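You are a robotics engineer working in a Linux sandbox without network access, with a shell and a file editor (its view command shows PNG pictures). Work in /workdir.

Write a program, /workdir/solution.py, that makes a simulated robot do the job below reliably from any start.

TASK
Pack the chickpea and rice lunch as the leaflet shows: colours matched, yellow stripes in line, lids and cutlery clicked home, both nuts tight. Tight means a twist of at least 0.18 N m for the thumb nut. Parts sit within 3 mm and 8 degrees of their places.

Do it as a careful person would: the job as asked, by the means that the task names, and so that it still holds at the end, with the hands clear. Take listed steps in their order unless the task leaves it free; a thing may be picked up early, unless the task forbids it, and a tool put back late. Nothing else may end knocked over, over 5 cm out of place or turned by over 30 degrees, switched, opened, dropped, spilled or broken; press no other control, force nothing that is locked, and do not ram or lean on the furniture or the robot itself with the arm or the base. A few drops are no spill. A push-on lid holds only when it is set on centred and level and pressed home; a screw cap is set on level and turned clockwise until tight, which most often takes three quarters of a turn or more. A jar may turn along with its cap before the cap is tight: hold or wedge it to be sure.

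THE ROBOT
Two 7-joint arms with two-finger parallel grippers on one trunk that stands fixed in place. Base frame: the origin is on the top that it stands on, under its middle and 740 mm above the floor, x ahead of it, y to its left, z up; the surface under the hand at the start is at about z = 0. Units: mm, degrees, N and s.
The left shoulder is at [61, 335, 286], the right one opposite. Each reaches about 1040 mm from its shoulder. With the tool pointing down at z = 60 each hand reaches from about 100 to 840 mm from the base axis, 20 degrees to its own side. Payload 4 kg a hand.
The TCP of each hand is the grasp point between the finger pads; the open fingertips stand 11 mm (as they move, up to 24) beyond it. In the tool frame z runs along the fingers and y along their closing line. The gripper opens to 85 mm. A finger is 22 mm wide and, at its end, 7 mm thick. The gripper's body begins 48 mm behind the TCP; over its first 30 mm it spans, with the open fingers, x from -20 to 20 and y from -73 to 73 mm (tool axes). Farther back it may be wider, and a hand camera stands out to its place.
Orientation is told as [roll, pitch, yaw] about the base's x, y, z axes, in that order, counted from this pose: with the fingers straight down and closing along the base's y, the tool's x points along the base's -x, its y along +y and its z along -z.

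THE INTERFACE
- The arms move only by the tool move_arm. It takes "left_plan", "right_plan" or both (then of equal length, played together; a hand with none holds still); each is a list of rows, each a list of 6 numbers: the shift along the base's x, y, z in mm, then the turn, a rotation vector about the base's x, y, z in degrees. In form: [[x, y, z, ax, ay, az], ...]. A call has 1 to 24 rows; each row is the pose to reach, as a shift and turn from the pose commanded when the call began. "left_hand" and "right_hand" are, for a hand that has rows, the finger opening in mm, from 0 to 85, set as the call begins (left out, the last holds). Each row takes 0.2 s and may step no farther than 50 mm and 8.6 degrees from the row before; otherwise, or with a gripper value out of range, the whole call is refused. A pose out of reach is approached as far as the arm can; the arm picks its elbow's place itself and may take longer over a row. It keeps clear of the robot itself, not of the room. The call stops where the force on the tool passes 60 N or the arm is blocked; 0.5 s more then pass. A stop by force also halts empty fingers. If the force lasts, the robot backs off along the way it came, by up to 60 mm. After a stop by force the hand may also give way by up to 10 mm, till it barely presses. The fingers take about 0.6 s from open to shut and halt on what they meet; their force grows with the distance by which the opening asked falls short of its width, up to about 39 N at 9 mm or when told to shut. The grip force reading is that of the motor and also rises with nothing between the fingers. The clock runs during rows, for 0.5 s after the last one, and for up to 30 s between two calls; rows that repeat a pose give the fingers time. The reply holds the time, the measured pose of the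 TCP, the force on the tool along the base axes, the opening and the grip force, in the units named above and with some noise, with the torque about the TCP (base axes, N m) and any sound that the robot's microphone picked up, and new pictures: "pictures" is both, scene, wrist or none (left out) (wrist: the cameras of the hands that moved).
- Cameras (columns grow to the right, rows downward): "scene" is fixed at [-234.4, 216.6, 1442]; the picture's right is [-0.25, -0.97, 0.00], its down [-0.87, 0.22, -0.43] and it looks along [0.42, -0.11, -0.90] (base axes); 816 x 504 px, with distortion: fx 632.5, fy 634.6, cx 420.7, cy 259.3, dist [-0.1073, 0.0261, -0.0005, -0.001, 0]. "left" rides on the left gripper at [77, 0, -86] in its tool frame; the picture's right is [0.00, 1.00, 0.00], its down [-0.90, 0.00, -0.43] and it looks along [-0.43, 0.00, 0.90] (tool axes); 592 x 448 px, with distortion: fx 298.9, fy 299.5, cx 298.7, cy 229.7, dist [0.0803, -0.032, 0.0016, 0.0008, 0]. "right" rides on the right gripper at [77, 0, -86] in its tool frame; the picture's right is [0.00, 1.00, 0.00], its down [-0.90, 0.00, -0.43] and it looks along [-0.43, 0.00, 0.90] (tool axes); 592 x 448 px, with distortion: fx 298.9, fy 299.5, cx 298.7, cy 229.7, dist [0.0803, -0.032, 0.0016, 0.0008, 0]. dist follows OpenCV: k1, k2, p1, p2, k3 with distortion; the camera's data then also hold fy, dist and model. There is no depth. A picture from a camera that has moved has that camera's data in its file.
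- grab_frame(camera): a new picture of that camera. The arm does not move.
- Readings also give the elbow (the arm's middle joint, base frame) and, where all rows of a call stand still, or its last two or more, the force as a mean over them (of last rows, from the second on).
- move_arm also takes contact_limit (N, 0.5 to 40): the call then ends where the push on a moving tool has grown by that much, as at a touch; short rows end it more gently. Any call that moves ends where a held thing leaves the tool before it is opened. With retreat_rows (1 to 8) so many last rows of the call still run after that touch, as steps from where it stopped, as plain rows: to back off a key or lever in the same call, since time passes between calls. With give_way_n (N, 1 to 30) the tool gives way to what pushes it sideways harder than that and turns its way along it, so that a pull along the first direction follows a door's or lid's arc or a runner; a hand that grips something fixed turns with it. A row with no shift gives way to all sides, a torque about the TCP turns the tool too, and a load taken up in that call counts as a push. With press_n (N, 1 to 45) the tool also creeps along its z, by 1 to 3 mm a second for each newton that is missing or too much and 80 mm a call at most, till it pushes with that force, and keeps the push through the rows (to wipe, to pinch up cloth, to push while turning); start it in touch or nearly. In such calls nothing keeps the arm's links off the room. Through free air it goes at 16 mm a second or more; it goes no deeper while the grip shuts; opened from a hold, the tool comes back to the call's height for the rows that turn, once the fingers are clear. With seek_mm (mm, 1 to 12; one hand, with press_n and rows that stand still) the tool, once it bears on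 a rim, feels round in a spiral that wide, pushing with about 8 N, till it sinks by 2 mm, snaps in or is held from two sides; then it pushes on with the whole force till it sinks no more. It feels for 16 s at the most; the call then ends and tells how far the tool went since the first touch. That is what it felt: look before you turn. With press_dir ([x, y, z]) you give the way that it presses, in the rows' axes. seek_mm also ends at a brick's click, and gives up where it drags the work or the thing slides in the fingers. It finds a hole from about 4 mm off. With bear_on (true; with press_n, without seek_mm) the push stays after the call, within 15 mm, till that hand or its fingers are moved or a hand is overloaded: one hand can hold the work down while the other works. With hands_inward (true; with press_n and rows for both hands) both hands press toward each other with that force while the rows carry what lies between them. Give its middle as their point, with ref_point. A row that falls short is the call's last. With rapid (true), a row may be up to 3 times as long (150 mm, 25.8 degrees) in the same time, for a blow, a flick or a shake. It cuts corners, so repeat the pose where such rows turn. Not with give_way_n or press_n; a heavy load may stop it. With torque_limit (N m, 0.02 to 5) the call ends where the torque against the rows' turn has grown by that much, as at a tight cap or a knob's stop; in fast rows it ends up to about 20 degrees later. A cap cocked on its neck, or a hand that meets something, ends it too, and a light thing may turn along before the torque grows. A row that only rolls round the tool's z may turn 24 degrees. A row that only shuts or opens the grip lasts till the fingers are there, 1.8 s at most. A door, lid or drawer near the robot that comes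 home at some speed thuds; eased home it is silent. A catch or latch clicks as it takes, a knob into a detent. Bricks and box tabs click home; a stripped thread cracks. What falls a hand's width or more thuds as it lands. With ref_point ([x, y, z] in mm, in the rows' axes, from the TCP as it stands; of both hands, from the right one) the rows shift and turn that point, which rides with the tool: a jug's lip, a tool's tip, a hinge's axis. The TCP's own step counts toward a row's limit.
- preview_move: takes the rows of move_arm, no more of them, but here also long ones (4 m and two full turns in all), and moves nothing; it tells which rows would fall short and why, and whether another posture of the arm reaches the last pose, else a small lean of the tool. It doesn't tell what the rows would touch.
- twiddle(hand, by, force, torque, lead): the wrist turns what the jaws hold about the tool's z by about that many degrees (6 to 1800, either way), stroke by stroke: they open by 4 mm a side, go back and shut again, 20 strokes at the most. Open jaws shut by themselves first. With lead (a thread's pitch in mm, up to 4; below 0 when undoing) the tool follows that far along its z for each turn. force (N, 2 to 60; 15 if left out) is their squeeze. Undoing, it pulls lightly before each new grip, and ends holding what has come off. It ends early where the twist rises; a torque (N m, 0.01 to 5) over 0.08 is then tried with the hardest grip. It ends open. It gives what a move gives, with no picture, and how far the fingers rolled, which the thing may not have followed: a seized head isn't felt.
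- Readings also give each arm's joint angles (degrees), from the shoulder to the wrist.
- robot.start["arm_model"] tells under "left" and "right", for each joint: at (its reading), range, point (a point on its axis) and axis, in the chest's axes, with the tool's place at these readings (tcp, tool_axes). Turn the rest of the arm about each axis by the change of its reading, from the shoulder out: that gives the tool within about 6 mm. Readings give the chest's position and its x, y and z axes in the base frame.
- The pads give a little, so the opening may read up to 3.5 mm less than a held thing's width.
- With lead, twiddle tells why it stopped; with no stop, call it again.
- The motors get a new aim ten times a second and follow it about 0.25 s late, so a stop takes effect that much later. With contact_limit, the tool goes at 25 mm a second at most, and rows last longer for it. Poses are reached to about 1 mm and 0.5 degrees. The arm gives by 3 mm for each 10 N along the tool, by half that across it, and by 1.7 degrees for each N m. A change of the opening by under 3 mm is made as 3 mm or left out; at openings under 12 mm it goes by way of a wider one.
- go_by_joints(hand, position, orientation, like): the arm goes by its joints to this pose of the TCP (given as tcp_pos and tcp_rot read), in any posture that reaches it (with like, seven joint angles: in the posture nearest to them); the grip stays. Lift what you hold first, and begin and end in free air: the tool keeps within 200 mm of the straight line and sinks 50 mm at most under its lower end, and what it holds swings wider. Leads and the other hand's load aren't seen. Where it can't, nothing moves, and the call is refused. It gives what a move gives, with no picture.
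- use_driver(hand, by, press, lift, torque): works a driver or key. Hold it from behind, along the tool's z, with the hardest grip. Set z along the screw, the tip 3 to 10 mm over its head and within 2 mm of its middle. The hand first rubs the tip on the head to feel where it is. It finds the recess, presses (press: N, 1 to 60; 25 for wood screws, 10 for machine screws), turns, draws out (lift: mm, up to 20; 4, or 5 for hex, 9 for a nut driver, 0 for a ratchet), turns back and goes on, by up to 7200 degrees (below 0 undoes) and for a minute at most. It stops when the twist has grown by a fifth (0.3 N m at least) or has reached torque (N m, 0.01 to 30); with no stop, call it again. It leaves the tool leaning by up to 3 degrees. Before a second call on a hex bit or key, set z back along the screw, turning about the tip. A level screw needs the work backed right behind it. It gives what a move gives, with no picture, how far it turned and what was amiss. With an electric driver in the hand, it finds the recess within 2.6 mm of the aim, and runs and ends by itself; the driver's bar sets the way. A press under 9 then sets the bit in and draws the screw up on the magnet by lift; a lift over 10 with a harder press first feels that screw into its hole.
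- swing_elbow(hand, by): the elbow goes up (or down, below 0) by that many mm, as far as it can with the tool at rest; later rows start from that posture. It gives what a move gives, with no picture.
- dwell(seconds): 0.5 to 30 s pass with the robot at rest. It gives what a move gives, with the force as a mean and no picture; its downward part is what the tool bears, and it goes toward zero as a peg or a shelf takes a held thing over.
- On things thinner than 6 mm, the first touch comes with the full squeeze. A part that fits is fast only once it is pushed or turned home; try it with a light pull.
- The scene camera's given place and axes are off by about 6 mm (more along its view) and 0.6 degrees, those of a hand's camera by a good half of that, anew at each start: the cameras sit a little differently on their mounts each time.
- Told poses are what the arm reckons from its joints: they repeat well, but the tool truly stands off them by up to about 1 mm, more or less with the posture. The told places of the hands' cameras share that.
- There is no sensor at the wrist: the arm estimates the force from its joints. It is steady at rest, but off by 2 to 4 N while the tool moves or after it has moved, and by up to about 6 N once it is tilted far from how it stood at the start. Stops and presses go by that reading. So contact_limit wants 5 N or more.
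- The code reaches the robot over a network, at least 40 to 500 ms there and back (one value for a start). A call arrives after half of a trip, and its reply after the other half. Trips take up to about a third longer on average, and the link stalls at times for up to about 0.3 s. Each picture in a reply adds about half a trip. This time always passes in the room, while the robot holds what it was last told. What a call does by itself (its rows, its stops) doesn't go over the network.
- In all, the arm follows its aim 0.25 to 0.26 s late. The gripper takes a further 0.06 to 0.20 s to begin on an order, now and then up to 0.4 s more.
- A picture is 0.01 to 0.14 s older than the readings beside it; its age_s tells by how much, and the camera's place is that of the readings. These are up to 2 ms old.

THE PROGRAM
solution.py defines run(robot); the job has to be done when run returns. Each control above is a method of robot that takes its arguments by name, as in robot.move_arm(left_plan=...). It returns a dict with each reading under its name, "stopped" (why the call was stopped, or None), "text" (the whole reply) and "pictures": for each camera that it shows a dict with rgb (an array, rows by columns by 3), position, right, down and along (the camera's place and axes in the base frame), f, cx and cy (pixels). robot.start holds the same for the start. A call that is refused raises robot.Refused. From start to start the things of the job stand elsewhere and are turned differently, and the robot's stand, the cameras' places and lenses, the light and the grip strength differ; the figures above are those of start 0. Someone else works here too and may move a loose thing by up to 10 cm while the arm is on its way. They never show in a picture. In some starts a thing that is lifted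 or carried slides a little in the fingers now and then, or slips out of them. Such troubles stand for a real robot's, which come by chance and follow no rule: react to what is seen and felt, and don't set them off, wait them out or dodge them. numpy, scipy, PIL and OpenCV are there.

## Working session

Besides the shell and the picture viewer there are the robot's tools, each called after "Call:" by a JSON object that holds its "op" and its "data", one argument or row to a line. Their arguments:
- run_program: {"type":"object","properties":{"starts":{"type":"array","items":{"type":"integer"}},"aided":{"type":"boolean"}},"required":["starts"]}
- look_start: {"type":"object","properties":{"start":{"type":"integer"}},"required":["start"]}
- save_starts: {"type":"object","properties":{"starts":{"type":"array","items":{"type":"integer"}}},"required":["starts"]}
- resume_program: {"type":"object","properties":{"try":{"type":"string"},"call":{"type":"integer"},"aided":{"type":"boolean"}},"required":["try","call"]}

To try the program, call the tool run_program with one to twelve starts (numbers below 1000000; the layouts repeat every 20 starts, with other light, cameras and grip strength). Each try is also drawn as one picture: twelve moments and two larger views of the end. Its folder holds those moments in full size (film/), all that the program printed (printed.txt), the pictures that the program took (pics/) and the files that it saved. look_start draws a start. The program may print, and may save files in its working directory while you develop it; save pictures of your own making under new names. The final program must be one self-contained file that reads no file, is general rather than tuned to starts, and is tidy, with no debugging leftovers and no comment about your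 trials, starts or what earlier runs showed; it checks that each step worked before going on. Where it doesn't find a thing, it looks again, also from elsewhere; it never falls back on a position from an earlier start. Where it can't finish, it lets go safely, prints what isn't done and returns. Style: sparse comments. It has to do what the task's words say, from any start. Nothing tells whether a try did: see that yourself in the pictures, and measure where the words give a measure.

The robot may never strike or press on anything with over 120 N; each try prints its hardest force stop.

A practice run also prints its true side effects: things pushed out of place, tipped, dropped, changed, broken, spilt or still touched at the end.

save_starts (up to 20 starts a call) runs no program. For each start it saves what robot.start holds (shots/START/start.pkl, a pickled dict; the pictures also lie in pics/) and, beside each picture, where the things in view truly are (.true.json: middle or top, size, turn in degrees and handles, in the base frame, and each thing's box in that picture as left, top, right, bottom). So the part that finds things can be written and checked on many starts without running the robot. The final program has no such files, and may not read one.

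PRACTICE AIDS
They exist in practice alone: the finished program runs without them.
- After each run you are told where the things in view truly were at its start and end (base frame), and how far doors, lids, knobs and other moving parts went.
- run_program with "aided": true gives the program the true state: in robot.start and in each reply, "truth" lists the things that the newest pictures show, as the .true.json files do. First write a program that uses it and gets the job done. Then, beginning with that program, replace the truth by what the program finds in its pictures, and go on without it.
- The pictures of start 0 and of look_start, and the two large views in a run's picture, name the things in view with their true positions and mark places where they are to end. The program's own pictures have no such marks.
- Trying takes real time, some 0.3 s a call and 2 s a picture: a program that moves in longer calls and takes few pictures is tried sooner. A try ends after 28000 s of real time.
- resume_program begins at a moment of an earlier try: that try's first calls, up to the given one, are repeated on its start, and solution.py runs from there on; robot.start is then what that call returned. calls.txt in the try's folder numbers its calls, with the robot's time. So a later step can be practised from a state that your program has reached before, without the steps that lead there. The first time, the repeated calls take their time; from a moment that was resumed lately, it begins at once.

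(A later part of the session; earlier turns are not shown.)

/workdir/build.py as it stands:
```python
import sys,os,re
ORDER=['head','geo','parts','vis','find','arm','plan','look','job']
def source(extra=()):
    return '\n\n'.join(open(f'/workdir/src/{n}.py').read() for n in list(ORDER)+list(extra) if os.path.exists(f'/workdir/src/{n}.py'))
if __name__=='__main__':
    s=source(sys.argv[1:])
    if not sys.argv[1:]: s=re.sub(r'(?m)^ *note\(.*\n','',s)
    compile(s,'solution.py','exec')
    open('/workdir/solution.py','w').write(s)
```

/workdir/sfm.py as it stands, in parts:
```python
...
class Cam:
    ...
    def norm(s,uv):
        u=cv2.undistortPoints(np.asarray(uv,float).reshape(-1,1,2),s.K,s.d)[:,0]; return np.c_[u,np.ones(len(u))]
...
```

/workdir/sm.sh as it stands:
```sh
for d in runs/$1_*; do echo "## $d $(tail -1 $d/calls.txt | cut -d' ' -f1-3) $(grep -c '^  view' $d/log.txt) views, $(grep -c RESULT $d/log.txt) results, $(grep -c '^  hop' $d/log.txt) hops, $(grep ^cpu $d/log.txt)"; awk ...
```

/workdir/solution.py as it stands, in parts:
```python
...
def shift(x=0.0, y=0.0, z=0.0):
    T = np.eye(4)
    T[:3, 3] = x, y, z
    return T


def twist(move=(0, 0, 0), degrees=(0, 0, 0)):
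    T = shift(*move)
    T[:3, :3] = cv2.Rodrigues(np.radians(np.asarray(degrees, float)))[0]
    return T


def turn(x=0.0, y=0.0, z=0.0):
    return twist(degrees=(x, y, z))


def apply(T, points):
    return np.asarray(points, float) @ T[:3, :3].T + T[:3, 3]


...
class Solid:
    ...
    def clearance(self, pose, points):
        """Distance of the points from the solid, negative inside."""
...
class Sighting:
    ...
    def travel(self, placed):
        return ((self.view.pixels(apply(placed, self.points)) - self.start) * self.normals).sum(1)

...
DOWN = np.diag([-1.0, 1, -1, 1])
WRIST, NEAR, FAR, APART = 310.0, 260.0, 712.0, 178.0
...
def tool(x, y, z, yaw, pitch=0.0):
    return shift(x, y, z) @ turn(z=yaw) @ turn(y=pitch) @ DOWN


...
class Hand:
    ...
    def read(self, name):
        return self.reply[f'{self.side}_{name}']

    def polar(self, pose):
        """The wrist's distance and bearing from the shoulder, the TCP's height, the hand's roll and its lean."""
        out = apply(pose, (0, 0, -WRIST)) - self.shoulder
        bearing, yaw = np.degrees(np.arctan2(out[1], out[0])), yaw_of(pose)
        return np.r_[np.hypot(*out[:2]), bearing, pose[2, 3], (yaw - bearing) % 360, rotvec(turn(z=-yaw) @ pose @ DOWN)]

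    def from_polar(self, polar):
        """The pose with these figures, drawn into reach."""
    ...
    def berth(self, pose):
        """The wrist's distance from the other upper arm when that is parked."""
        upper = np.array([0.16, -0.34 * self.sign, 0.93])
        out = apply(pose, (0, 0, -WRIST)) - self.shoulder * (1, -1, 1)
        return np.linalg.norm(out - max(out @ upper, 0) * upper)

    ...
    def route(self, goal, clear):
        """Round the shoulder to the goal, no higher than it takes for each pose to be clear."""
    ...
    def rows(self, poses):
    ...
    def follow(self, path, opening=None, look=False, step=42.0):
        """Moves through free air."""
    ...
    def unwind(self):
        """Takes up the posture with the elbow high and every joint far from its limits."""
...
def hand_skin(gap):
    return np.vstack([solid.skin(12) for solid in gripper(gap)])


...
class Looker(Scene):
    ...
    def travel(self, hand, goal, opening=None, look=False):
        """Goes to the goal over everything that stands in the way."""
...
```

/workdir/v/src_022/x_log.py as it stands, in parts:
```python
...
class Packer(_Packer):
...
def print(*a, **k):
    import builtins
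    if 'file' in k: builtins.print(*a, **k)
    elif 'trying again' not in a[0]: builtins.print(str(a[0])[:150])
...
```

Call:
{"op": "run_program", "data": {
  "starts": [52,54,55,58,49,65,53,56,59]
}}

```text
start 52: the program ran to its end; ended at 1718 s after 861 calls; force stops 0; side effects: none; picture: runs/023_start52/film.png
truly, at the start (base frame, mm): deep lunch tier middle [473.0, 160.0, 70.0], turned -90.0 degrees; rice tub middle [253.0, 623.0, 27.0], turned 75.0 degrees; chickpea tub middle [172.0, 220.0, 27.0], turned 8.0 degrees; shallow lunch tier middle [521.0, 399.0, 28.0], turned 3.0 degrees; cilantro pot middle [384.0, -171.0, 21.0], turned 178.0 degrees; lemon pot middle [363.0, -229.0, 21.0], turned -60.0 degrees; yogurt pot middle [297.0, -296.0, 18.0], turned 81.0 degrees; chili pot middle [373.0, 71.0, 21.0], turned 7.0 degrees; lunch box cover middle [481.0, -178.0, 24.0], turned 89.0 degrees; rice tub lid middle [278.0, 499.0, 12.0], turned -88.0 degrees; chickpea tub lid middle [266.0, 392.0, 12.0], turned -4.0 degrees; green pot cap middle [198.0, 15.0, 12.0], turned -59.0 degrees; blue pot cap middle [205.0, -73.0, 12.0], turned -142.0 degrees; orange pot cap middle [176.0, -164.0, 9.0], turned -51.0 degrees; lunch spoon middle [211.0, 100.0, 12.0], turned 5.0 degrees; lunch fork middle [315.0, 141.0, 12.0], turned -90.0 degrees
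truly, at the end (base frame, mm): deep lunch tier middle [474.0, 161.0, 70.0], turned -90.0 degrees; shallow lunch tier middle [475.0, 160.0, 90.0], turned -90.0 degrees; lunch box cover middle [475.0, 161.0, 130.0], turned -90.0 degrees; lunch spoon middle [439.0, 162.0, 123.0], turned -90.0 degrees; lunch fork middle [511.0, 161.0, 123.0], turned -91.0 degrees; thumb nut middle [475.0, 267.0, 127.0], turned -156.0 degrees; thumb nut middle [474.0, 55.0, 127.0], turned 157.0 degrees; leaflet middle [-155.0, 876.0, 363.0], turned -179.0 degrees; brown carton left wall middle [115.0, -807.0, 9.0], turned to 2.0 degrees (shut 90.0, open 0.0); brown carton left bottom flap middle [25.0, -807.0, 9.0], turned to 0.0 degrees (shut 90.0, open 0.0); address label middle [220.0, -592.0, 75.0], turned -90.0 degrees; brown carton front bottom flap middle [21.0, -843.0, 2.0], turned to 0.0 degrees (shut 90.0, open 0.0); brown carton left top flap middle [205.0, -807.0, 9.0], turned to 0.0 degrees (shut 90.0, open 0.0); chickpea carton middle [48.0, -643.0, 21.0], turned 0.0 degrees; brown carton front top flap middle [209.0, -843.0, 2.0], turned to 0.0 degrees (shut 90.0, open 0.0); label feeder middle [246.0, -593.0, 38.0], turned -90.0 degrees
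truly, parts that move: brown carton left wall turns from 90 (shut) to 0 (open) degrees: 2 at the start, 2 to 2 on the way, 2 at the end; brown carton left bottom flap turns from 90 (shut) to 0 (open) degrees: 0 at the start, 0 to 0 on the way, 0 at the end; brown carton front bottom flap turns from 90 (shut) to 0 (open) degrees: 0 at the start, 0 to 0 on the way, 0 at the end; brown carton left top flap turns from 90 (shut) to 0 (open) degrees: 0 at the start, 0 to 0 on the way, 0 at the end; brown carton front top flap turns from 90 (shut) to 0 (open) degrees: 0 at the start, 0 to 0 on the way, 0 at the end
The lunch is packed.

start 54: the program ran to its end; ended at 1027 s after 567 calls; force stops 0; side effects: none; picture: runs/023_start54/film.png
truly, at the start (base frame, mm): deep lunch tier middle [473.0, 160.0, 70.0], turned -90.0 degrees; rice tub middle [236.0, 559.0, 29.0], turned -35.0 degrees; chickpea tub middle [305.0, 460.0, 29.0], turned -88.0 degrees; shallow lunch tier middle [495.0, 427.0, 28.0], turned -55.0 degrees; cilantro pot middle [184.0, -125.0, 20.0], turned 49.0 degrees; lemon pot middle [207.0, 104.0, 21.0], turned -1.0 degrees; yogurt pot middle [255.0, -204.0, 21.0], turned 137.0 degrees; chili pot middle [474.0, -71.0, 21.0], turned 41.0 degrees; lunch box cover middle [446.0, -247.0, 24.0], turned 75.0 degrees; rice tub lid middle [187.0, 249.0, 11.0], turned -13.0 degrees; chickpea tub lid middle [305.0, 373.0, 12.0], turned -92.0 degrees; green pot cap middle [187.0, -262.0, 10.0], turned -81.0 degrees; yellow pot cap middle [194.0, -7.0, 12.0], turned -160.0 degrees; blue pot cap middle [381.0, -18.0, 12.0], turned -120.0 degrees; orange pot cap middle [301.0, -293.0, 9.0], turned 133.0 degrees; lunch spoon middle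 [255.0, 246.0, 12.0], turned -91.0 degrees
truly, at the end (base frame, mm): deep lunch tier middle [473.0, 159.0, 70.0], turned -90.0 degrees; shallow lunch tier middle [474.0, 160.0, 90.0], turned -90.0 degrees; cilantro pot middle [449.0, 204.0, 87.0], turned -91.0 degrees; lemon pot middle [448.0, 115.0, 87.0], turned -11.0 degrees; chili pot middle [500.0, 114.0, 87.0], turned 91.0 degrees; lunch box cover middle [473.0, 160.0, 130.0], turned -90.0 degrees; green pot cap middle [449.0, 204.0, 100.0], turned -110.0 degrees; yellow pot cap middle [448.0, 115.0, 100.0], turned -9.0 degrees; blue pot cap middle [500.0, 204.0, 100.0], turned 31.0 degrees; orange pot cap middle [500.0, 114.0, 100.0], turned -167.0 degrees; lunch spoon middle [255.0, 246.0, 12.0], turned -91.0 degrees; lunch fork middle [330.0, 126.0, 12.0], turned -90.0 degrees; thumb nut middle [182.0, 345.0, 10.0], turned 27.0 degrees; thumb nut middle [473.0, 53.0, 129.0], turned 142.0 degrees; brown carton left wall middle [115.0, -807.0, 9.0], turned to 2.0 degrees (shut 90.0, open 0.0); brown carton left bottom flap middle [25.0, -807.0, 9.0], turned to 0.0 degrees (shut 90.0, open 0.0)
truly, parts that move: brown carton left wall turns from 90 (shut) to 0 (open) degrees: 2 at the start, 2 to 2 on the way, 2 at the end; brown carton left bottom flap turns from 90 (shut) to 0 (open) degrees: 0 at the start, 0 to 0 on the way, 0 at the end
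Giving up: the nut could not be packed.
Not done: the spoon is not packed; the fork is not packed; the nut is not packed.

start 55: the program ran to its end; ended at 1495 s after 737 calls; force stops 0; side effects: none; picture: runs/023_start55/film.png
truly, at the start (base frame, mm): deep lunch tier middle [473.0, 60.0, 70.0], turned -90.0 degrees; rice tub middle [355.0, 444.0, 29.0], turned -164.0 degrees; chickpea tub middle [186.0, 138.0, 29.0], turned -170.0 degrees; shallow lunch tier middle [475.0, 360.0, 28.0], turned -90.0 degrees; cilantro pot middle [373.0, -270.0, 21.0], turned 8.0 degrees; lemon pot middle [292.0, -390.0, 19.0], turned -171.0 degrees; yogurt pot middle [368.0, -370.0, 21.0], turned -150.0 degrees; chili pot middle [194.0, -394.0, 18.0], turned 97.0 degrees; lunch box cover middle [475.0, -240.0, 24.0], turned -90.0 degrees; rice tub lid middle [338.0, 176.0, 12.0], turned -70.0 degrees; chickpea tub lid middle [305.0, 273.0, 12.0], turned -92.0 degrees; green pot cap middle [193.0, -76.0, 12.0], turned -87.0 degrees; yellow pot cap middle [175.0, -260.0, 9.0], turned 5.0 degrees; blue pot cap middle [268.0, -160.0, 12.0], turned -125.0 degrees; orange pot cap middle [186.0, -183.0, 11.0], turned 109.0 degrees; lunch spoon middle [319.0, 20.0, 12.0], turned 173.0 degrees
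truly, at the end (base frame, mm): deep lunch tier middle [474.0, 61.0, 70.0], turned -90.0 degrees; shallow lunch tier middle [474.0, 62.0, 90.0], turned -90.0 degrees; lunch box cover middle [474.0, 61.0, 130.0], turned -90.0 degrees; lunch spoon middle [438.0, 62.0, 123.0], turned -90.0 degrees; lunch fork middle [510.0, 62.0, 123.0], turned -90.0 degrees; thumb nut middle [474.0, -45.0, 127.0], turned -106.0 degrees; thumb nut middle [474.0, 167.0, 127.0], turned -42.0 degrees; leaflet middle [-150.0, 773.0, 363.0], turned 180.0 degrees; address label middle [220.0, -692.0, 75.0], turned -90.0 degrees; chickpea carton middle [48.0, -742.0, 21.0], turned 0.0 degrees; brown carton left wall middle [115.0, -907.0, 9.0], turned to 2.0 degrees (shut 90.0, open 0.0); label feeder middle [246.0, -693.0, 38.0], turned -90.0 degrees; rice box middle [48.0, -643.0, 20.0], turned 3.0 degrees; brown carton left bottom flap middle [25.0, -907.0, 9.0], turned to 0.0 degrees (shut 90.0, open 0.0); brown carton left top flap middle [205.0, -907.0, 9.0], turned to 0.0 degrees (shut 90.0, open 0.0); brown carton middle [115.0, -943.0, 2.0], turned -90.0 degrees
truly, parts that move: brown carton left wall turns from 90 (shut) to 0 (open) degrees: 2 at the start, 2 to 2 on the way, 2 at the end; brown carton left bottom flap turns from 90 (shut) to 0 (open) degrees: 0 at the start, 0 to 0 on the way, 0 at the end; brown carton left top flap turns from 90 (shut) to 0 (open) degrees: 0 at the start, 0 to 0 on the way, 0 at the end
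The lunch is packed.

start 58: the program ran to its end; ended at 1504 s after 731 calls; force stops 0; side effects: none; picture: runs/023_start58/film.png
truly, at the start (base frame, mm): deep lunch tier middle [473.0, 160.0, 70.0], turned -90.0 degrees; rice tub middle [240.0, 617.0, 27.0], turned 60.0 degrees; chickpea tub middle [305.0, 460.0, 29.0], turned -88.0 degrees; shallow lunch tier middle [522.0, 476.0, 28.0], turned -38.0 degrees; cilantro pot middle [194.0, 35.0, 21.0], turned 165.0 degrees; lemon pot middle [380.0, 53.0, 21.0], turned -174.0 degrees; yogurt pot middle [210.0, -305.0, 15.0], turned -145.0 degrees; chili pot middle [175.0, -71.0, 18.0], turned -108.0 degrees; lunch box cover middle [475.0, -140.0, 24.0], turned -90.0 degrees; rice tub lid middle [325.0, 289.0, 12.0], turned 70.0 degrees; chickpea tub lid middle [179.0, 337.0, 11.0], turned 64.0 degrees; green pot cap middle [257.0, 30.0, 12.0], turned -99.0 degrees; yellow pot cap middle [295.0, -296.0, 9.0], turned 168.0 degrees; blue pot cap middle [181.0, 152.0, 10.0], turned -130.0 degrees; orange pot cap middle [370.0, -192.0, 12.0], turned 80.0 degrees; lunch spoon middle [255.0, 141.0, 12.0], turned -90.0 degrees
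truly, at the end (base frame, mm): deep lunch tier middle [473.0, 161.0, 70.0], turned -91.0 degrees; shallow lunch tier middle [474.0, 161.0, 90.0], turned -91.0 degrees; lunch box cover middle [474.0, 161.0, 130.0], turned -91.0 degrees; lunch spoon middle [438.0, 162.0, 123.0], turned -90.0 degrees; lunch fork middle [510.0, 161.0, 123.0], turned -91.0 degrees; thumb nut middle [472.0, 55.0, 127.0], turned 33.0 degrees; thumb nut middle [474.0, 267.0, 127.0], turned -115.0 degrees; leaflet middle [-150.0, 877.0, 363.0], turned -179.0 degrees; brown carton left wall middle [115.0, -807.0, 9.0], turned to 2.0 degrees (shut 90.0, open 0.0); brown carton left bottom flap middle [25.0, -807.0, 9.0], turned to 0.0 degrees (shut 90.0, open 0.0); address label middle [220.0, -592.0, 75.0], turned -90.0 degrees; brown carton front bottom flap middle [21.0, -843.0, 2.0], turned to 0.0 degrees (shut 90.0, open 0.0); brown carton left top flap middle [205.0, -807.0, 9.0], turned to 0.0 degrees (shut 90.0, open 0.0); chickpea carton middle [48.0, -643.0, 21.0], turned 0.0 degrees; brown carton front top flap middle [209.0, -843.0, 2.0], turned to 0.0 degrees (shut 90.0, open 0.0); label feeder middle [246.0, -593.0, 38.0], turned -90.0 degrees
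truly, parts that move: brown carton left wall turns from 90 (shut) to 0 (open) degrees: 2 at the start, 2 to 2 on the way, 2 at the end; brown carton left bottom flap turns from 90 (shut) to 0 (open) degrees: 0 at the start, 0 to 0 on the way, 0 at the end; brown carton front bottom flap turns from 90 (shut) to 0 (open) degrees: 0 at the start, 0 to 0 on the way, 0 at the end; brown carton left top flap turns from 90 (shut) to 0 (open) degrees: 0 at the start, 0 to 0 on the way, 0 at the end; brown carton front top flap turns from 90 (shut) to 0 (open) degrees: 0 at the start, 0 to 0 on the way, 0 at the end
The lunch is packed.

start 49: the program ran to its end; ended at 1682 s after 771 calls; force stops 0; side effects: none; picture: runs/023_start49/film.png
truly, at the start (base frame, mm): deep lunch tier middle [473.0, 160.0, 70.0], turned -90.0 degrees; rice tub middle [328.0, 626.0, 27.0], turned 136.0 degrees; chickpea tub middle [182.0, 305.0, 28.0], turned 51.0 degrees; shallow lunch tier middle [520.0, 456.0, 28.0], turned 167.0 degrees; cilantro pot middle [323.0, -178.0, 21.0], turned -177.0 degrees; lemon pot middle [377.0, 0.0, 21.0], turned 160.0 degrees; yogurt pot middle [343.0, -253.0, 21.0], turned -26.0 degrees; chili pot middle [178.0, -158.0, 19.0], turned 138.0 degrees; lunch box cover middle [475.0, -140.0, 24.0], turned -90.0 degrees; rice tub lid middle [305.0, 285.0, 12.0], turned -92.0 degrees; chickpea tub lid middle [252.0, 482.0, 12.0], turned -102.0 degrees; green pot cap middle [183.0, 66.0, 10.0], turned -103.0 degrees; yellow pot cap middle [240.0, -254.0, 12.0], turned 104.0 degrees; blue pot cap middle [179.0, -15.0, 10.0], turned 27.0 degrees; orange pot cap middle [330.0, -66.0, 12.0], turned -169.0 degrees; lunch spoon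 middle [253.0, 108.0, 12.0], turned 78.0 degrees
truly, at the end (base frame, mm): deep lunch tier middle [474.0, 161.0, 70.0], turned -90.0 degrees; shallow lunch tier middle [474.0, 161.0, 90.0], turned -90.0 degrees; lunch box cover middle [474.0, 161.0, 130.0], turned -90.0 degrees; lunch spoon middle [438.0, 162.0, 123.0], turned -90.0 degrees; lunch fork middle [510.0, 161.0, 123.0], turned -90.0 degrees; thumb nut middle [473.0, 55.0, 127.0], turned 112.0 degrees; thumb nut middle [475.0, 267.0, 127.0], turned -112.0 degrees; brown carton left wall middle [115.0, -807.0, 9.0], turned to 2.0 degrees (shut 90.0, open 0.0); brown carton left bottom flap middle [25.0, -807.0, 9.0], turned to 0.0 degrees (shut 90.0, open 0.0); address label middle [220.0, -592.0, 75.0], turned -90.0 degrees; brown carton front bottom flap middle [21.0, -843.0, 2.0], turned to 0.0 degrees (shut 90.0, open 0.0); brown carton left top flap middle [205.0, -807.0, 9.0], turned to 0.0 degrees (shut 90.0, open 0.0); chickpea carton middle [48.0, -643.0, 21.0], turned 0.0 degrees; brown carton front top flap middle [209.0, -843.0, 2.0], turned to 0.0 degrees (shut 90.0, open 0.0); label feeder middle [246.0, -593.0, 38.0], turned -90.0 degrees; brown carton back wall middle [115.0, -1012.0, 12.0], turned to 178.0 degrees (shut 90.0, open 0.0)
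truly, parts that move: brown carton left wall turns from 90 (shut) to 0 (open) degrees: 2 at the start, 2 to 2 on the way, 2 at the end; brown carton left bottom flap turns from 90 (shut) to 0 (open) degrees: 0 at the start, 0 to 0 on the way, 0 at the end; brown carton front bottom flap turns from 90 (shut) to 0 (open) degrees: 0 at the start, 0 to 0 on the way, 0 at the end; brown carton left top flap turns from 90 (shut) to 0 (open) degrees: 0 at the start, 0 to 0 on the way, 0 at the end; brown carton front top flap turns from 90 (shut) to 0 (open) degrees: 0 at the start, 0 to 0 on the way, 0 at the end; brown carton back wall turns from 90 (shut) to 0 (open) degrees: 178 at the start, 178 to 178 on the way, 178 at the end
The lunch is packed.

start 65: the program ran to its end; ended at 1192 s after 605 calls; force stops 0; side effects: none; picture: runs/023_start65/film.png
truly, at the start (base frame, mm): deep lunch tier middle [473.0, 160.0, 70.0], turned -90.0 degrees; rice tub middle [238.0, 605.0, 28.0], turned 106.0 degrees; chickpea tub middle [267.0, 495.0, 29.0], turned 57.0 degrees; shallow lunch tier middle [500.0, 428.0, 28.0], turned -178.0 degrees; cilantro pot middle [404.0, -17.0, 21.0], turned 102.0 degrees; lemon pot middle [262.0, 159.0, 21.0], turned -7.0 degrees; yogurt pot middle [178.0, -240.0, 19.0], turned 178.0 degrees; chili pot middle [177.0, 221.0, 19.0], turned -137.0 degrees; lunch box cover middle [451.0, -195.0, 24.0], turned -81.0 degrees; rice tub lid middle [305.0, 285.0, 12.0], turned -92.0 degrees; chickpea tub lid middle [305.0, 373.0, 12.0], turned -92.0 degrees; green pot cap middle [308.0, -58.0, 12.0], turned 168.0 degrees; yellow pot cap middle [331.0, -287.0, 10.0], turned -8.0 degrees; blue pot cap middle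 [225.0, -87.0, 12.0], turned 31.0 degrees; orange pot cap middle [243.0, -302.0, 6.0], turned -166.0 degrees; lunch spoon middle [186.0, 21.0, 11.0], turned -38.0 degrees
truly, at the end (base frame, mm): deep lunch tier middle [473.0, 160.0, 70.0], turned -90.0 degrees; shallow lunch tier middle [474.0, 160.0, 90.0], turned -90.0 degrees; lunch box cover middle [474.0, 160.0, 130.0], turned -90.0 degrees; lunch spoon middle [186.0, 21.0, 11.0], turned -38.0 degrees; lunch fork middle [306.0, 276.0, 12.0], turned 120.0 degrees; thumb nut middle [182.0, 355.0, 11.0], turned -172.0 degrees; thumb nut middle [474.0, 54.0, 129.0], turned -66.0 degrees; leaflet middle [-150.0, 876.0, 363.0], turned -179.0 degrees; brown carton left wall middle [115.0, -807.0, 9.0], turned to 2.0 degrees (shut 90.0, open 0.0); brown carton left bottom flap middle [25.0, -807.0, 9.0], turned to 0.0 degrees (shut 90.0, open 0.0); address label middle [220.0, -592.0, 75.0], turned -90.0 degrees; brown carton front bottom flap middle [21.0, -843.0, 2.0], turned to 0.0 degrees (shut 90.0, open 0.0); brown carton left top flap middle [205.0, -807.0, 9.0], turned to 0.0 degrees (shut 90.0, open 0.0); chickpea carton middle [48.0, -643.0, 21.0], turned 0.0 degrees; brown carton front top flap middle [209.0, -843.0, 2.0], turned to 0.0 degrees (shut 90.0, open 0.0); label feeder middle [246.0, -593.0, 38.0], turned -90.0 degrees
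truly, parts that move: brown carton left wall turns from 90 (shut) to 0 (open) degrees: 2 at the start, 2 to 2 on the way, 2 at the end; brown carton left bottom flap turns from 90 (shut) to 0 (open) degrees: 0 at the start, 0 to 0 on the way, 0 at the end; brown carton front bottom flap turns from 90 (shut) to 0 (open) degrees: 0 at the start, 0 to 0 on the way, 0 at the end; brown carton left top flap turns from 90 (shut) to 0 (open) degrees: 0 at the start, 0 to 0 on the way, 0 at the end; brown carton front top flap turns from 90 (shut) to 0 (open) degrees: 0 at the start, 0 to 0 on the way, 0 at the end
Giving up: the nut could not be packed.
Not done: the spoon is not packed; the fork is not packed; the nut is not packed.

start 53: the program ran to its end; ended at 1485 s after 803 calls; force stops 0; side effects: none; picture: runs/023_start53/film.png
truly, at the start (base frame, mm): deep lunch tier middle [473.0, 160.0, 70.0], turned -90.0 degrees; rice tub middle [328.0, 602.0, 29.0], turned 53.0 degrees; chickpea tub middle [305.0, 460.0, 29.0], turned -88.0 degrees; shallow lunch tier middle [547.0, 458.0, 28.0], turned 7.0 degrees; cilantro pot middle [281.0, 34.0, 21.0], turned 36.0 degrees; lemon pot middle [343.0, -148.0, 21.0], turned -58.0 degrees; yogurt pot middle [173.0, -190.0, 18.0], turned -143.0 degrees; chili pot middle [375.0, -69.0, 21.0], turned -136.0 degrees; lunch box cover middle [475.0, -140.0, 24.0], turned -90.0 degrees; rice tub lid middle [179.0, 227.0, 11.0], turned -87.0 degrees; chickpea tub lid middle [305.0, 373.0, 12.0], turned -92.0 degrees; green pot cap middle [192.0, -64.0, 12.0], turned 47.0 degrees; yellow pot cap middle [463.0, -304.0, 6.0], turned -7.0 degrees; blue pot cap middle [313.0, -297.0, 9.0], turned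 -103.0 degrees; orange pot cap middle [231.0, -267.0, 12.0], turned -21.0 degrees; lunch spoon middle [182.0, 58.0, 9.0], turned -93.0 degrees
truly, at the end (base frame, mm): deep lunch tier middle [473.0, 160.0, 70.0], turned -90.0 degrees; shallow lunch tier middle [473.0, 160.0, 90.0], turned -90.0 degrees; lunch box cover middle [473.0, 160.0, 130.0], turned -90.0 degrees; rice tub lid middle [474.0, 202.0, 54.0], turned 90.0 degrees; chickpea tub lid middle [472.0, 118.0, 54.0], turned 90.0 degrees; lunch spoon middle [182.0, 58.0, 9.0], turned -93.0 degrees; lunch fork middle [509.0, 161.0, 123.0], turned -90.0 degrees; thumb nut middle [473.0, 266.0, 127.0], turned -154.0 degrees; thumb nut middle [473.0, 54.0, 127.0], turned -103.0 degrees; brown carton left wall middle [115.0, -807.0, 9.0], turned to 2.0 degrees (shut 90.0, open 0.0); brown carton left bottom flap middle [25.0, -807.0, 9.0], turned to 0.0 degrees (shut 90.0, open 0.0); address label middle [220.0, -592.0, 75.0], turned -90.0 degrees; brown carton front bottom flap middle [21.0, -843.0, 2.0], turned to 0.0 degrees (shut 90.0, open 0.0); brown carton left top flap middle [205.0, -807.0, 9.0], turned to 0.0 degrees (shut 90.0, open 0.0); chickpea carton middle [48.0, -643.0, 21.0], turned 0.0 degrees; brown carton front top flap middle [209.0, -843.0, 2.0], turned to 0.0 degrees (shut 90.0, open 0.0)
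truly, parts that move: brown carton left wall turns from 90 (shut) to 0 (open) degrees: 2 at the start, 2 to 2 on the way, 2 at the end; brown carton left bottom flap turns from 90 (shut) to 0 (open) degrees: 0 at the start, 0 to 0 on the way, 0 at the end; brown carton front bottom flap turns from 90 (shut) to 0 (open) degrees: 0 at the start, 0 to 0 on the way, 0 at the end; brown carton left top flap turns from 90 (shut) to 0 (open) degrees: 0 at the start, 0 to 0 on the way, 0 at the end; brown carton front top flap turns from 90 (shut) to 0 (open) degrees: 0 at the start, 0 to 0 on the way, 0 at the end
Giving up: the spoon could not be packed.
Not done: the spoon is not packed.

start 56: the program ran to its end; ended at 1553 s after 733 calls; force stops 0; side effects: none; picture: runs/023_start56/film.png
truly, at the start (base frame, mm): deep lunch tier middle [473.0, 110.0, 70.0], turned -90.0 degrees; rice tub middle [401.0, 562.0, 28.0], turned 40.0 degrees; chickpea tub middle [184.0, 411.0, 28.0], turned 153.0 degrees; shallow lunch tier middle [501.0, 362.0, 28.0], turned -42.0 degrees; cilantro pot middle [350.0, -233.0, 21.0], turned -15.0 degrees; lemon pot middle [375.0, -3.0, 21.0], turned -70.0 degrees; yogurt pot middle [193.0, -169.0, 21.0], turned -84.0 degrees; chili pot middle [369.0, 156.0, 21.0], turned -109.0 degrees; lunch box cover middle [475.0, -190.0, 24.0], turned -90.0 degrees; rice tub lid middle [305.0, 235.0, 12.0], turned -92.0 degrees; chickpea tub lid middle [305.0, 323.0, 12.0], turned -92.0 degrees; green pot cap middle [370.0, 85.0, 12.0], turned -153.0 degrees; yellow pot cap middle [238.0, -337.0, 10.0], turned 58.0 degrees; blue pot cap middle [187.0, 103.0, 11.0], turned -59.0 degrees; orange pot cap middle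 [260.0, -201.0, 12.0], turned -90.0 degrees; lunch spoon middle [309.0, -102.0, 12.0], turned -124.0 degrees
truly, at the end (base frame, mm): deep lunch tier middle [473.0, 111.0, 70.0], turned -90.0 degrees; shallow lunch tier middle [474.0, 111.0, 90.0], turned -90.0 degrees; lunch box cover middle [474.0, 111.0, 130.0], turned -90.0 degrees; lunch spoon middle [438.0, 112.0, 123.0], turned -90.0 degrees; lunch fork middle [510.0, 112.0, 123.0], turned -90.0 degrees; thumb nut middle [473.0, 5.0, 127.0], turned 119.0 degrees; thumb nut middle [473.0, 217.0, 127.0], turned -5.0 degrees; address label middle [220.0, -642.0, 75.0], turned -90.0 degrees; chickpea carton middle [48.0, -692.0, 21.0], turned 0.0 degrees; brown carton left wall middle [115.0, -857.0, 9.0], turned to 2.0 degrees (shut 90.0, open 0.0); brown carton left bottom flap middle [25.0, -857.0, 9.0], turned to 0.0 degrees (shut 90.0, open 0.0); brown carton left top flap middle [205.0, -857.0, 9.0], turned to 0.0 degrees (shut 90.0, open 0.0); brown carton front bottom flap middle [21.0, -893.0, 2.0], turned to 0.0 degrees (shut 90.0, open 0.0); label feeder middle [246.0, -643.0, 38.0], turned -90.0 degrees; brown carton front top flap middle [209.0, -893.0, 2.0], turned to 0.0 degrees (shut 90.0, open 0.0); rice box middle [48.0, -593.0, 20.0], turned 3.0 degrees
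truly, parts that move: brown carton left wall turns from 90 (shut) to 0 (open) degrees: 2 at the start, 2 to 2 on the way, 2 at the end; brown carton left bottom flap turns from 90 (shut) to 0 (open) degrees: 0 at the start, 0 to 0 on the way, 0 at the end; brown carton left top flap turns from 90 (shut) to 0 (open) degrees: 0 at the start, 0 to 0 on the way, 0 at the end; brown carton front bottom flap turns from 90 (shut) to 0 (open) degrees: 0 at the start, 0 to 0 on the way, 0 at the end; brown carton front top flap turns from 90 (shut) to 0 (open) degrees: 0 at the start, 0 to 0 on the way, 0 at the end
The lunch is packed.

start 59: the program ran to its end; ended at 1641 s after 798 calls; force stops 0; side effects: none; picture: runs/023_start59/film.png
truly, at the start (base frame, mm): deep lunch tier middle [468.0, 100.0, 70.0], turned -90.0 degrees; rice tub middle [341.0, 503.0, 29.0], turned -136.0 degrees; chickpea tub middle [172.0, 501.0, 28.0], turned -162.0 degrees; shallow lunch tier middle [540.0, 391.0, 28.0], turned 46.0 degrees; cilantro pot middle [192.0, -48.0, 21.0], turned -46.0 degrees; lemon pot middle [261.0, -196.0, 21.0], turned 137.0 degrees; yogurt pot middle [181.0, -170.0, 20.0], turned 1.0 degrees; chili pot middle [344.0, -286.0, 21.0], turned 130.0 degrees; lunch box cover middle [473.0, -200.0, 24.0], turned -90.0 degrees; rice tub lid middle [304.0, 187.0, 12.0], turned 168.0 degrees; chickpea tub lid middle [179.0, 184.0, 11.0], turned 3.0 degrees; green pot cap middle [180.0, -394.0, 6.0], turned 94.0 degrees; yellow pot cap middle [270.0, -276.0, 12.0], turned 55.0 degrees; blue pot cap middle [293.0, -70.0, 12.0], turned 115.0 degrees; orange pot cap middle [331.0, -203.0, 12.0], turned 95.0 degrees; lunch spoon middle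 [210.0, 52.0, 12.0], turned 19.0 degrees
truly, at the end (base frame, mm): deep lunch tier middle [470.0, 100.0, 70.0], turned -90.0 degrees; shallow lunch tier middle [470.0, 99.0, 90.0], turned -90.0 degrees; lunch box cover middle [470.0, 100.0, 130.0], turned -90.0 degrees; lunch spoon middle [434.0, 100.0, 123.0], turned -90.0 degrees; lunch fork middle [506.0, 101.0, 123.0], turned -90.0 degrees; thumb nut middle [471.0, -6.0, 127.0], turned -178.0 degrees; thumb nut middle [469.0, 206.0, 127.0], turned -170.0 degrees; leaflet middle [-150.0, 773.0, 363.0], turned 180.0 degrees; address label middle [220.0, -692.0, 75.0], turned -90.0 degrees; chickpea carton middle [48.0, -742.0, 21.0], turned 0.0 degrees; label feeder middle [246.0, -693.0, 38.0], turned -90.0 degrees; brown carton left wall middle [115.0, -907.0, 9.0], turned to 2.0 degrees (shut 90.0, open 0.0); rice box middle [48.0, -643.0, 20.0], turned 3.0 degrees; brown carton left bottom flap middle [25.0, -907.0, 9.0], turned to 0.0 degrees (shut 90.0, open 0.0); brown carton left top flap middle [205.0, -907.0, 9.0], turned to 0.0 degrees (shut 90.0, open 0.0); brown carton front bottom flap middle [21.0, -943.0, 2.0], turned to 0.0 degrees (shut 90.0, open 0.0)
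truly, parts that move: brown carton left wall turns from 90 (shut) to 0 (open) degrees: 2 at the start, 2 to 2 on the way, 2 at the end; brown carton left bottom flap turns from 90 (shut) to 0 (open) degrees: 0 at the start, 0 to 0 on the way, 0 at the end; brown carton left top flap turns from 90 (shut) to 0 (open) degrees: 0 at the start, 0 to 0 on the way, 0 at the end; brown carton front bottom flap turns from 90 (shut) to 0 (open) degrees: 0 at the start, 0 to 0 on the way, 0 at the end
The lunch is packed.
```

```bash
cd /workdir; sort -n v/mem.txt | tail -1; bash sm.sh 023 16 | cut -c1-130
```

```text
bash: line 166: setsid: command not found
## runs/023_start49 771 1681.7 s 179 views, 18 results, 19 hops, cpu 91.66
   [red lid] TROUBLE the red lid is not between the fingers
   [red lid] located red lid [320.1 531.0 4.5 y81.6 t2.3]
   [shallow 0.00] FAULT blocked
   [shallow 0.00] make room green pot ['cover']
   [cover 0.00] put down cover [405.4 400.4 50.5 y-150.0 t0.2]
   [nut 9.22] put down nut [355.4 0.6 34.6 y75.0 t9.8]
   [spoon 1.24] FAULT hold
   [spoon 1.24] TROUBLE the spoon is not seen in its place
   [spoon 1.24] located spoon [438.0 156.8 116.1 y-90.0 t0.3]
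## runs/023_start52 861 1718.4 s 207 views, 16 results, 18 hops, cpu 94.73
   [shallow 0.20] TROUBLE the shallow is not where it was
   [shallow 0.20] located shallow [523.3 451.1 5.9 y12.2 t0.0]
   [shallow 0.00]   call 220 move_arm stopped in row 6 (left hand): the held thing left the tool; the commanded pose is now the me
   [shallow 0.00] TROUBLE the shallow slipped out of the fingers
   [shallow 0.00] located shallow [522.2 440.2 5.9 y9.0 t0.0]
   [shallow 0.00] FAULT blocked
   [shallow 0.00] make room green pot ['cover', 'yellow pot']
   [cover 0.14] put down cover [530.2 400.3 51.0 y149.9 t0.1]
   [green cap]   call 387 move_arm stopped in row 10 (left hand): the held thing left the tool; the commanded pose is now the meas
   [green cap] TROUBLE the left arm did not get through
   [green cap] TROUBLE the green cap slipped out of the fingers
   [green cap] located green cap [227.4 23.3 6.1 y-0.0 t0.7]
   [orange cap] put down orange cap [476.4 -47.4 32.4 y150.0 t10.8]
   [orange cap]   call 463 move_arm stopped in row 1 (left hand): the held thing left the tool; the commanded pose is now the meas
   [orange cap] TROUBLE the orange cap slipped out of the fingers
   [orange cap] located orange cap [477.7 -49.6 4.7 y-0.0 t6.6]
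## runs/023_start53 803 1485.2 s 182 views, 17 results, 18 hops, cpu 75.54
   [shallow 0.00] FAULT blocked
   [shallow 0.00] make room orange pot ['cover']
   [cover 0.00] put down cover [555.4 425.0 51.1 y150.1 t0.2]
   [fork 2.13] FAULT hold
   [fork 2.13] TROUBLE the fork did not click home
   [spoon 4.00] TROUBLE the right arm cannot lift the spoon like this
   [spoon 2.93] TROUBLE the left arm cannot get there
   [spoon 3.65] TROUBLE the right arm cannot get there
   [spoon 4.12] TROUBLE the right arm cannot get there
   [spoon 4.62] TROUBLE the left arm cannot get there
   [spoon 5.98] TROUBLE the right arm cannot get there
   [spoon 7.54] TROUBLE the right arm cannot get there
   [spoon 7.87] TROUBLE the left arm cannot get there
   [spoon 9.17] TROUBLE the left arm cannot get there
   [spoon 9.24] TROUBLE the right arm cannot get there
   [spoon 13.60] TROUBLE the fingers met something at the spoon
## runs/023_start54 567 1026.7 s 140 views, 14 results, 15 hops, cpu 64.99
   [shallow 0.20] FAULT blocked
   [shallow 0.20] make room yellow pot ['fork']
   [fork 8.51] put down fork [330.1 148.9 32.3 y-90.2 t0.2]
   [nut 15.72] TROUBLE the right arm cannot get there
   [nut 16.04] TROUBLE the right arm cannot get there
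   [nut 16.61] TROUBLE the right arm cannot lift the nut like this
   [nut 16.46] TROUBLE the right arm cannot get there
   [nut 16.79] TROUBLE the right arm cannot get there
   [nut 17.36] TROUBLE the right arm cannot lift the nut like this
   [nut 17.60] TROUBLE the right arm cannot get there
   [nut 19.10] TROUBLE the right arm cannot get there
   [nut 19.10] make room nut []
   [nut 19.10] TROUBLE the right arm cannot get there
   [nut 19.10] TROUBLE the right arm cannot get there
   [nut 19.10] TROUBLE the right arm cannot get there
   [nut 19.10] TROUBLE the right arm cannot get there
## runs/023_start55 737 1494.5 s 172 views, 17 results, 19 hops, cpu 78.28
   [white lid] TROUBLE the white lid is not between the fingers
   [white lid] located white lid [259.4 148.5 7.1 y111.8 t3.3]
   [shallow 0.20] FAULT blocked
   [shallow 0.20] make room green pot ['cover']
   [cover 0.20] put down cover [354.9 249.8 50.7 y-150.2 t0.0]
   [yellow cap] TROUBLE the left arm cannot get there
   [yellow cap] TROUBLE the left arm cannot get there
   [yellow cap] TROUBLE the left arm cannot get there
   [fork 0.54] FAULT hold
   [fork 0.54] TROUBLE the fork did not click home
## runs/023_start56 733 1552.7 s 168 views, 16 results, 18 hops, cpu 81.14
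   [red tub] put down red tub [280.4 86.2 47.8 y90.0 t40.1]
   [shallow 0.20] FAULT blocked
   [shallow 0.20] make room green pot ['cover']
   [cover 0.24] put down cover [479.8 375.3 51.0 y179.9 t0.0]
   [nut 9.72] put down nut [328.9 151.7 34.9 y-60.1 t10.1]
   [fork 0.54] FAULT hold
## runs/023_start58 731 1503.5 s 164 views, 16 results, 22 hops, cpu 81.43
   [red lid] TROUBLE the right arm cannot get there
   [red lid] put down red lid [279.9 -83.4 25.9 y-89.4 t18.9]
   [shallow 0.00] FAULT blocked
   [shallow 0.00] make room green pot ['green cap', 'nut']
   [nut 5.01] put down nut [280.3 -74.3 35.1 y-90.0 t0.1]
   [fork 0.78] FAULT hold
## runs/023_start59 798 1640.6 s 196 views, 18 results, 19 hops, cpu 81.47
   [shallow 0.20] located yellow pot None
   [shallow 0.20] TROUBLE the yellow pot is nowhere to be seen
   [shallow 0.20] located yellow pot [264.6 -197.4 1.9 y0.0 t3.6]
   [shallow 0.20] FAULT blocked
   [shallow 0.20] make room green pot ['spoon']
   [spoon 9.19] put down spoon [305.2 77.2 32.3 y-90.3 t0.1]
   [green cap] TROUBLE there is no room to look from
   [spoon 0.56] FAULT hold
   [spoon 0.56] TROUBLE the spoon is not seen in its place
   [spoon 0.56] located spoon [434.0 95.5 116.0 y-89.3 t0.7]
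## runs/023_start65 605 1191.7 s 157 views, 14 results, 15 hops, cpu 76.21
   [shallow 0.00] FAULT blocked
   [shallow 0.00] make room yellow pot ['fork']
   [fork 8.69] put down fork [316.8 253.8 32.0 y119.9 t0.0]
   [nut 16.51] make room nut []
   [nut 16.51] located nut [182.4 355.8 0.7 y-0.7 t8.9]
   [nut 11.67] TROUBLE the right arm cannot get there
   [nut 12.39] TROUBLE the right arm cannot get there
   [nut 12.61] TROUBLE the nut is not where it was
   [nut 12.61] located nut [182.4 356.2 -0.6 y-0.1 t8.1]
   [nut 13.22] make room nut []
   [nut 13.22] located nut [182.1 356.3 0.1 y-0.3 t6.8]
   [nut 11.90] TROUBLE the right arm cannot get there
   [nut 12.50] TROUBLE the right arm cannot get there
   [nut 12.84] make room nut []
   [nut 12.84] located nut [182.6 355.7 1.0 y0.5 t9.9]
   [nut 11.62] TROUBLE the right arm cannot get there
```

```bash
cd /workdir && for s in 54 65; do tail -n 2000 runs/023_start$s/log.txt | awk '/turned/{n=0; next} {a[n++]=$0} END{for(i=0;i<n&&i<22;i++) print a[i]}' | cut -c1-150; echo; done; awk '/^===== spoon/{p=1} p' runs/023_start53/log.txt | cut -c1-150 | head -24
```

```text
===== nut 15.72 right [9.4 -5.4 30.4 y150.0 t40.0] False
TROUBLE the right arm cannot get there
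===== nut 16.04 right [7.6 -7.6 30.4 y135.0 t40.0] False
TROUBLE the right arm cannot get there
===== nut 16.61 right [5.4 -9.4 30.4 y120.0 t40.0] False
  view 136 call 530 right [137.5 273.7 156.8 y125.1 t34.9] (0.26 -0.16 -0.12) [109, 35, 38, 107, -73, 20, -68]
  view 137 call 532 right [183.2 329.9 98.7 y125.7 t34.6] (-0.18 -0.25 -0.06) [99, 47, 33, 96, -80, 23, -60]
measure nut [187.1 343.9 4.4 y1.0 t30.7] 0.76 [182.1 341.1 6.0 y4.6 t0.0] 0.43 False
TROUBLE the right arm cannot lift the nut like this
===== nut 16.46 right [9.4 -5.4 30.4 y150.0 t40.0] False
TROUBLE the right arm cannot get there
===== nut 16.79 right [7.6 -7.6 30.4 y135.0 t40.0] False
TROUBLE the right arm cannot get there
===== nut 17.36 right [5.4 -9.4 30.4 y120.0 t40.0] False
  view 138 call 540 right [137.4 274.8 160.0 y125.2 t34.5] (0.07 0.30 0.31) [111, 36, 40, 106, -69, 21, -71]
  view 139 call 542 right [183.6 327.2 101.8 y125.2 t34.5] (0.19 -0.14 -0.04) [100, 46, 33, 97, -78, 22, -62]
measure nut [187.2 344.1 4.5 y0.3 t30.8] 0.76 [182.2 344.4 -0.0 y0.5 t0.0] 0.43 False
TROUBLE the right arm cannot lift the nut like this
===== nut 17.60 right [2.8 -10.4 30.4 y105.0 t40.0] False
TROUBLE the right arm cannot get there
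===== nut 19.10 right [2.8 -10.4 30.4 y105.0 t40.0] False
TROUBLE the right arm cannot get there

===== nut 16.51 right [10.4 -2.8 30.4 y165.0 t40.0] False
  view 136 call 543 right [121.6 279.8 332.6 y163.6 t13.1] (-0.14 0.32 -0.02) [80, 47, 8, 32, -20, 103, -95]
  view 137 call 545 right [175.9 299.1 269.7 y163.5 t12.9] (0.35 -0.02 -0.07) [75, 53, 8, 31, -19, 99, -90]
measure nut [187.5 353.7 3.8 y-1.9 t36.2] 0.84 [182.0 354.7 -0.0 y-5.4 t0.0] 0.60 False
make room nut []
  view 138 call 547 right [171.1 265.7 341.9 y-170.5 t0.4] (-0.11 0.01 -0.05) [82, 45, 10, 32, -6, 103, -67]
  view 139 call 550 right [171.4 266.0 341.7 y-30.7 t0.1] (0.04 0.16 -0.15) [76, 46, -14, 32, 10, 103, 66]
located nut [182.4 355.8 0.7 y-0.7 t8.9]
===== nut 11.67 right [5.9 -3.4 31.3 y150.0 t30.0] False
TROUBLE the right arm cannot get there
===== nut 12.39 right [6.6 -1.8 31.3 y165.0 t30.0] False
TROUBLE the right arm cannot get there
===== nut 12.61 right [7.6 -7.6 30.1 y135.0 t40.0] False
  view 140 call 555 right [177.2 428.9 166.4 y134.8 t34.3] (0.23 -0.32 -0.00) [73, 57, 6, 50, -40, 58, -96]
TROUBLE the nut is not where it was
  view 141 call 557 right [166.6 266.6 341.8 y-169.8 t0.3] (-0.06 0.05 -0.10) [83, 45, 11, 32, -8, 103, -66]
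  view 142 call 560 right [166.1 266.6 342.3 y-30.2 t0.1] (-0.31 0.05 0.15) [77, 46, -9, 32, 7, 103, 68]
located nut [182.4 356.2 -0.6 y-0.1 t8.1]
===== nut 13.22 right [9.4 -5.4 30.4 y-30.0 t40.0] False
  view 143 call 562 right [221.6 333.7 116.6 y-29.9 t33.5] (0.33 0.16 0.13) [52, 60, -24, 58, -14, 59, 95]
  view 144 call 564 right [190.4 380.7 95.8 y-30.2 t33.5] (-0.14 -0.05 -0.11) [58, 65, -23, 50, -13, 59, 90]
measure nut [186.5 353.6 3.3 y-2.0 t35.3] 0.85 [180.9 354.6 0.0 y-1.4 t0.0] 0.52 False

===== spoon 4.00 right [-23.0 0.0 28.3 y-0.0 t0.0] True
  view 161 call 699 right [170.4 35.2 133.9 y-95.3 t27.8] (-0.05 0.30 -0.19) [110, 26, 19, 120, 32, 39, -32]
  view 162 call 701 right [172.6 88.5 99.0 y-92.7 t27.8] (-0.08 -0.22 -0.25) [107, 35, 19, 111, 28, 39, -27]
measure spoon [184.9 57.2 8.4 y-94.4 t40.5] 0.75 [180.4 59.7 6.0 y-92.0 t0.0] 0.59 False
TROUBLE the right arm cannot lift the spoon like this
===== spoon 2.93 left [-24.7 0.0 29.8 y180.0 t10.0] True
  view 163 call 711 left [162.9 125.0 151.3 y85.6 t42.3] (0.25 -0.03 0.16) [90, 26, -26, 134, 45, 65, -63]
TROUBLE the left arm cannot get there
===== spoon 3.65 right [-23.0 0.0 28.3 y-0.0 t0.0] True
TROUBLE the right arm cannot get there
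===== spoon 4.12 right [-20.3 0.0 30.6 y-0.0 t20.0] True
  view 164 call 719 right [173.6 32.1 128.7 y-94.8 t46.3] (-0.14 -0.02 0.11) [154, 49, 71, 142, 42, -4, -48]
TROUBLE the right arm cannot get there
===== spoon 4.62 left [-24.7 0.0 29.8 y180.0 t10.0] True
  view 165 call 728 left [162.5 123.2 150.6 y85.6 t42.5] (0.28 -0.02 -0.03) [91, 26, -24, 134, 45, 65, -62]
TROUBLE the left arm cannot get there
===== spoon 5.98 right [-20.3 0.0 30.6 y-0.0 t20.0] True
  view 166 call 736 right [173.7 32.3 127.5 y-94.9 t46.1] (-0.18 0.07 -0.14) [63, 52, -66, 140, -87, -92, 78]
TROUBLE the right arm cannot get there
===== spoon 7.54 right [-20.3 -0.0 30.6 y180.0 t20.0] True
TROUBLE the right arm cannot get there
===== spoon 7.87 left [-16.0 -0.0 30.5 y180.0 t30.0] True
TROUBLE the left arm cannot get there
===== spoon 9.17 left [-16.0 -0.0 30.5 y180.0 t30.0] True
```

```bash
cd /workdir && cat > src/x_reach.py <<'E'
def run(robot):
    import pickle
    J = Packer(robot); rng = np.random.default_rng(int(abs(robot.start['left_tcp_pos'][1]) * 10)); out = []
    for hand in J.hands[::-1]:
        hand.unwind(); hand.follow(hand.route(hand.park, lambda p: p[2, 3] > 320), 85)
    for hand in J.hands:
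        for own in (0, 1):
            s = hand.sign if own else -hand.sign
            J.travel(hand, hand.from_polar(hand.polar(tool(400, 200 * s, 330, hand.polar(tool(400, 200 * s, 330, 0))[1] + 180))))
            n = 0
            while n < 450:
                d, lean = rng.uniform(0, 360), 45 * rng.uniform() ** 0.7
                x, y, z = rng.uniform(120, 280), s * rng.uniform(0, 520), rng.choice([35, 90, 150])
                pose = shift(x, y, z) @ twist(degrees=(lean * np.cos(np.radians(d)), lean * np.sin(np.radians(d)), 0)) @ turn(z=rng.uniform(0, 360)) @ DOWN
                span = np.linalg.norm(apply(pose, (0, 0, -WRIST)) - hand.shoulder)
                if not 240 < span < 725 or abs(hand.polar(pose)[3] - 180) > 160 or hand.berth(pose) < 160: continue
                if not own and hand.berth(pose) > 290 or own and span > 400: continue
                if min(so.clearance(at, apply(pose, hand_skin(60))).min() for so, at in J.fixtures) < 2: continue
                path = hand.route(pose, lambda p: p[2, 3] > min(170, z + 100)); n += 1
                picks = np.unique(np.linspace(1, len(path) - 1, 24).round().astype(int))
                try: text = robot.preview_move(**{f'{hand.side}_plan': hand.rows([path[k] for k in picks])})['text']
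                except robot.Refused as e: text = 'refused ' + str(e)
                out.append((hand.side, own, pose, [path[k] for k in picks], text))
            other = J.hands[hand is J.hands[0]]
            print(hand.side, own, other.read('elbow'), other.read('joint angles'))
    pickle.dump(out, open('reach.pkl', 'wb'))
E
sed -n 1,5p src/x_log.py > /dev/null; python3 - <<'E'
import build,re
s=re.sub(r'(?m)^ *note\(.*\n','',build.source(['x_reach'])); open('solution.py','w').write(s)
E
```

```text
(no output)
```

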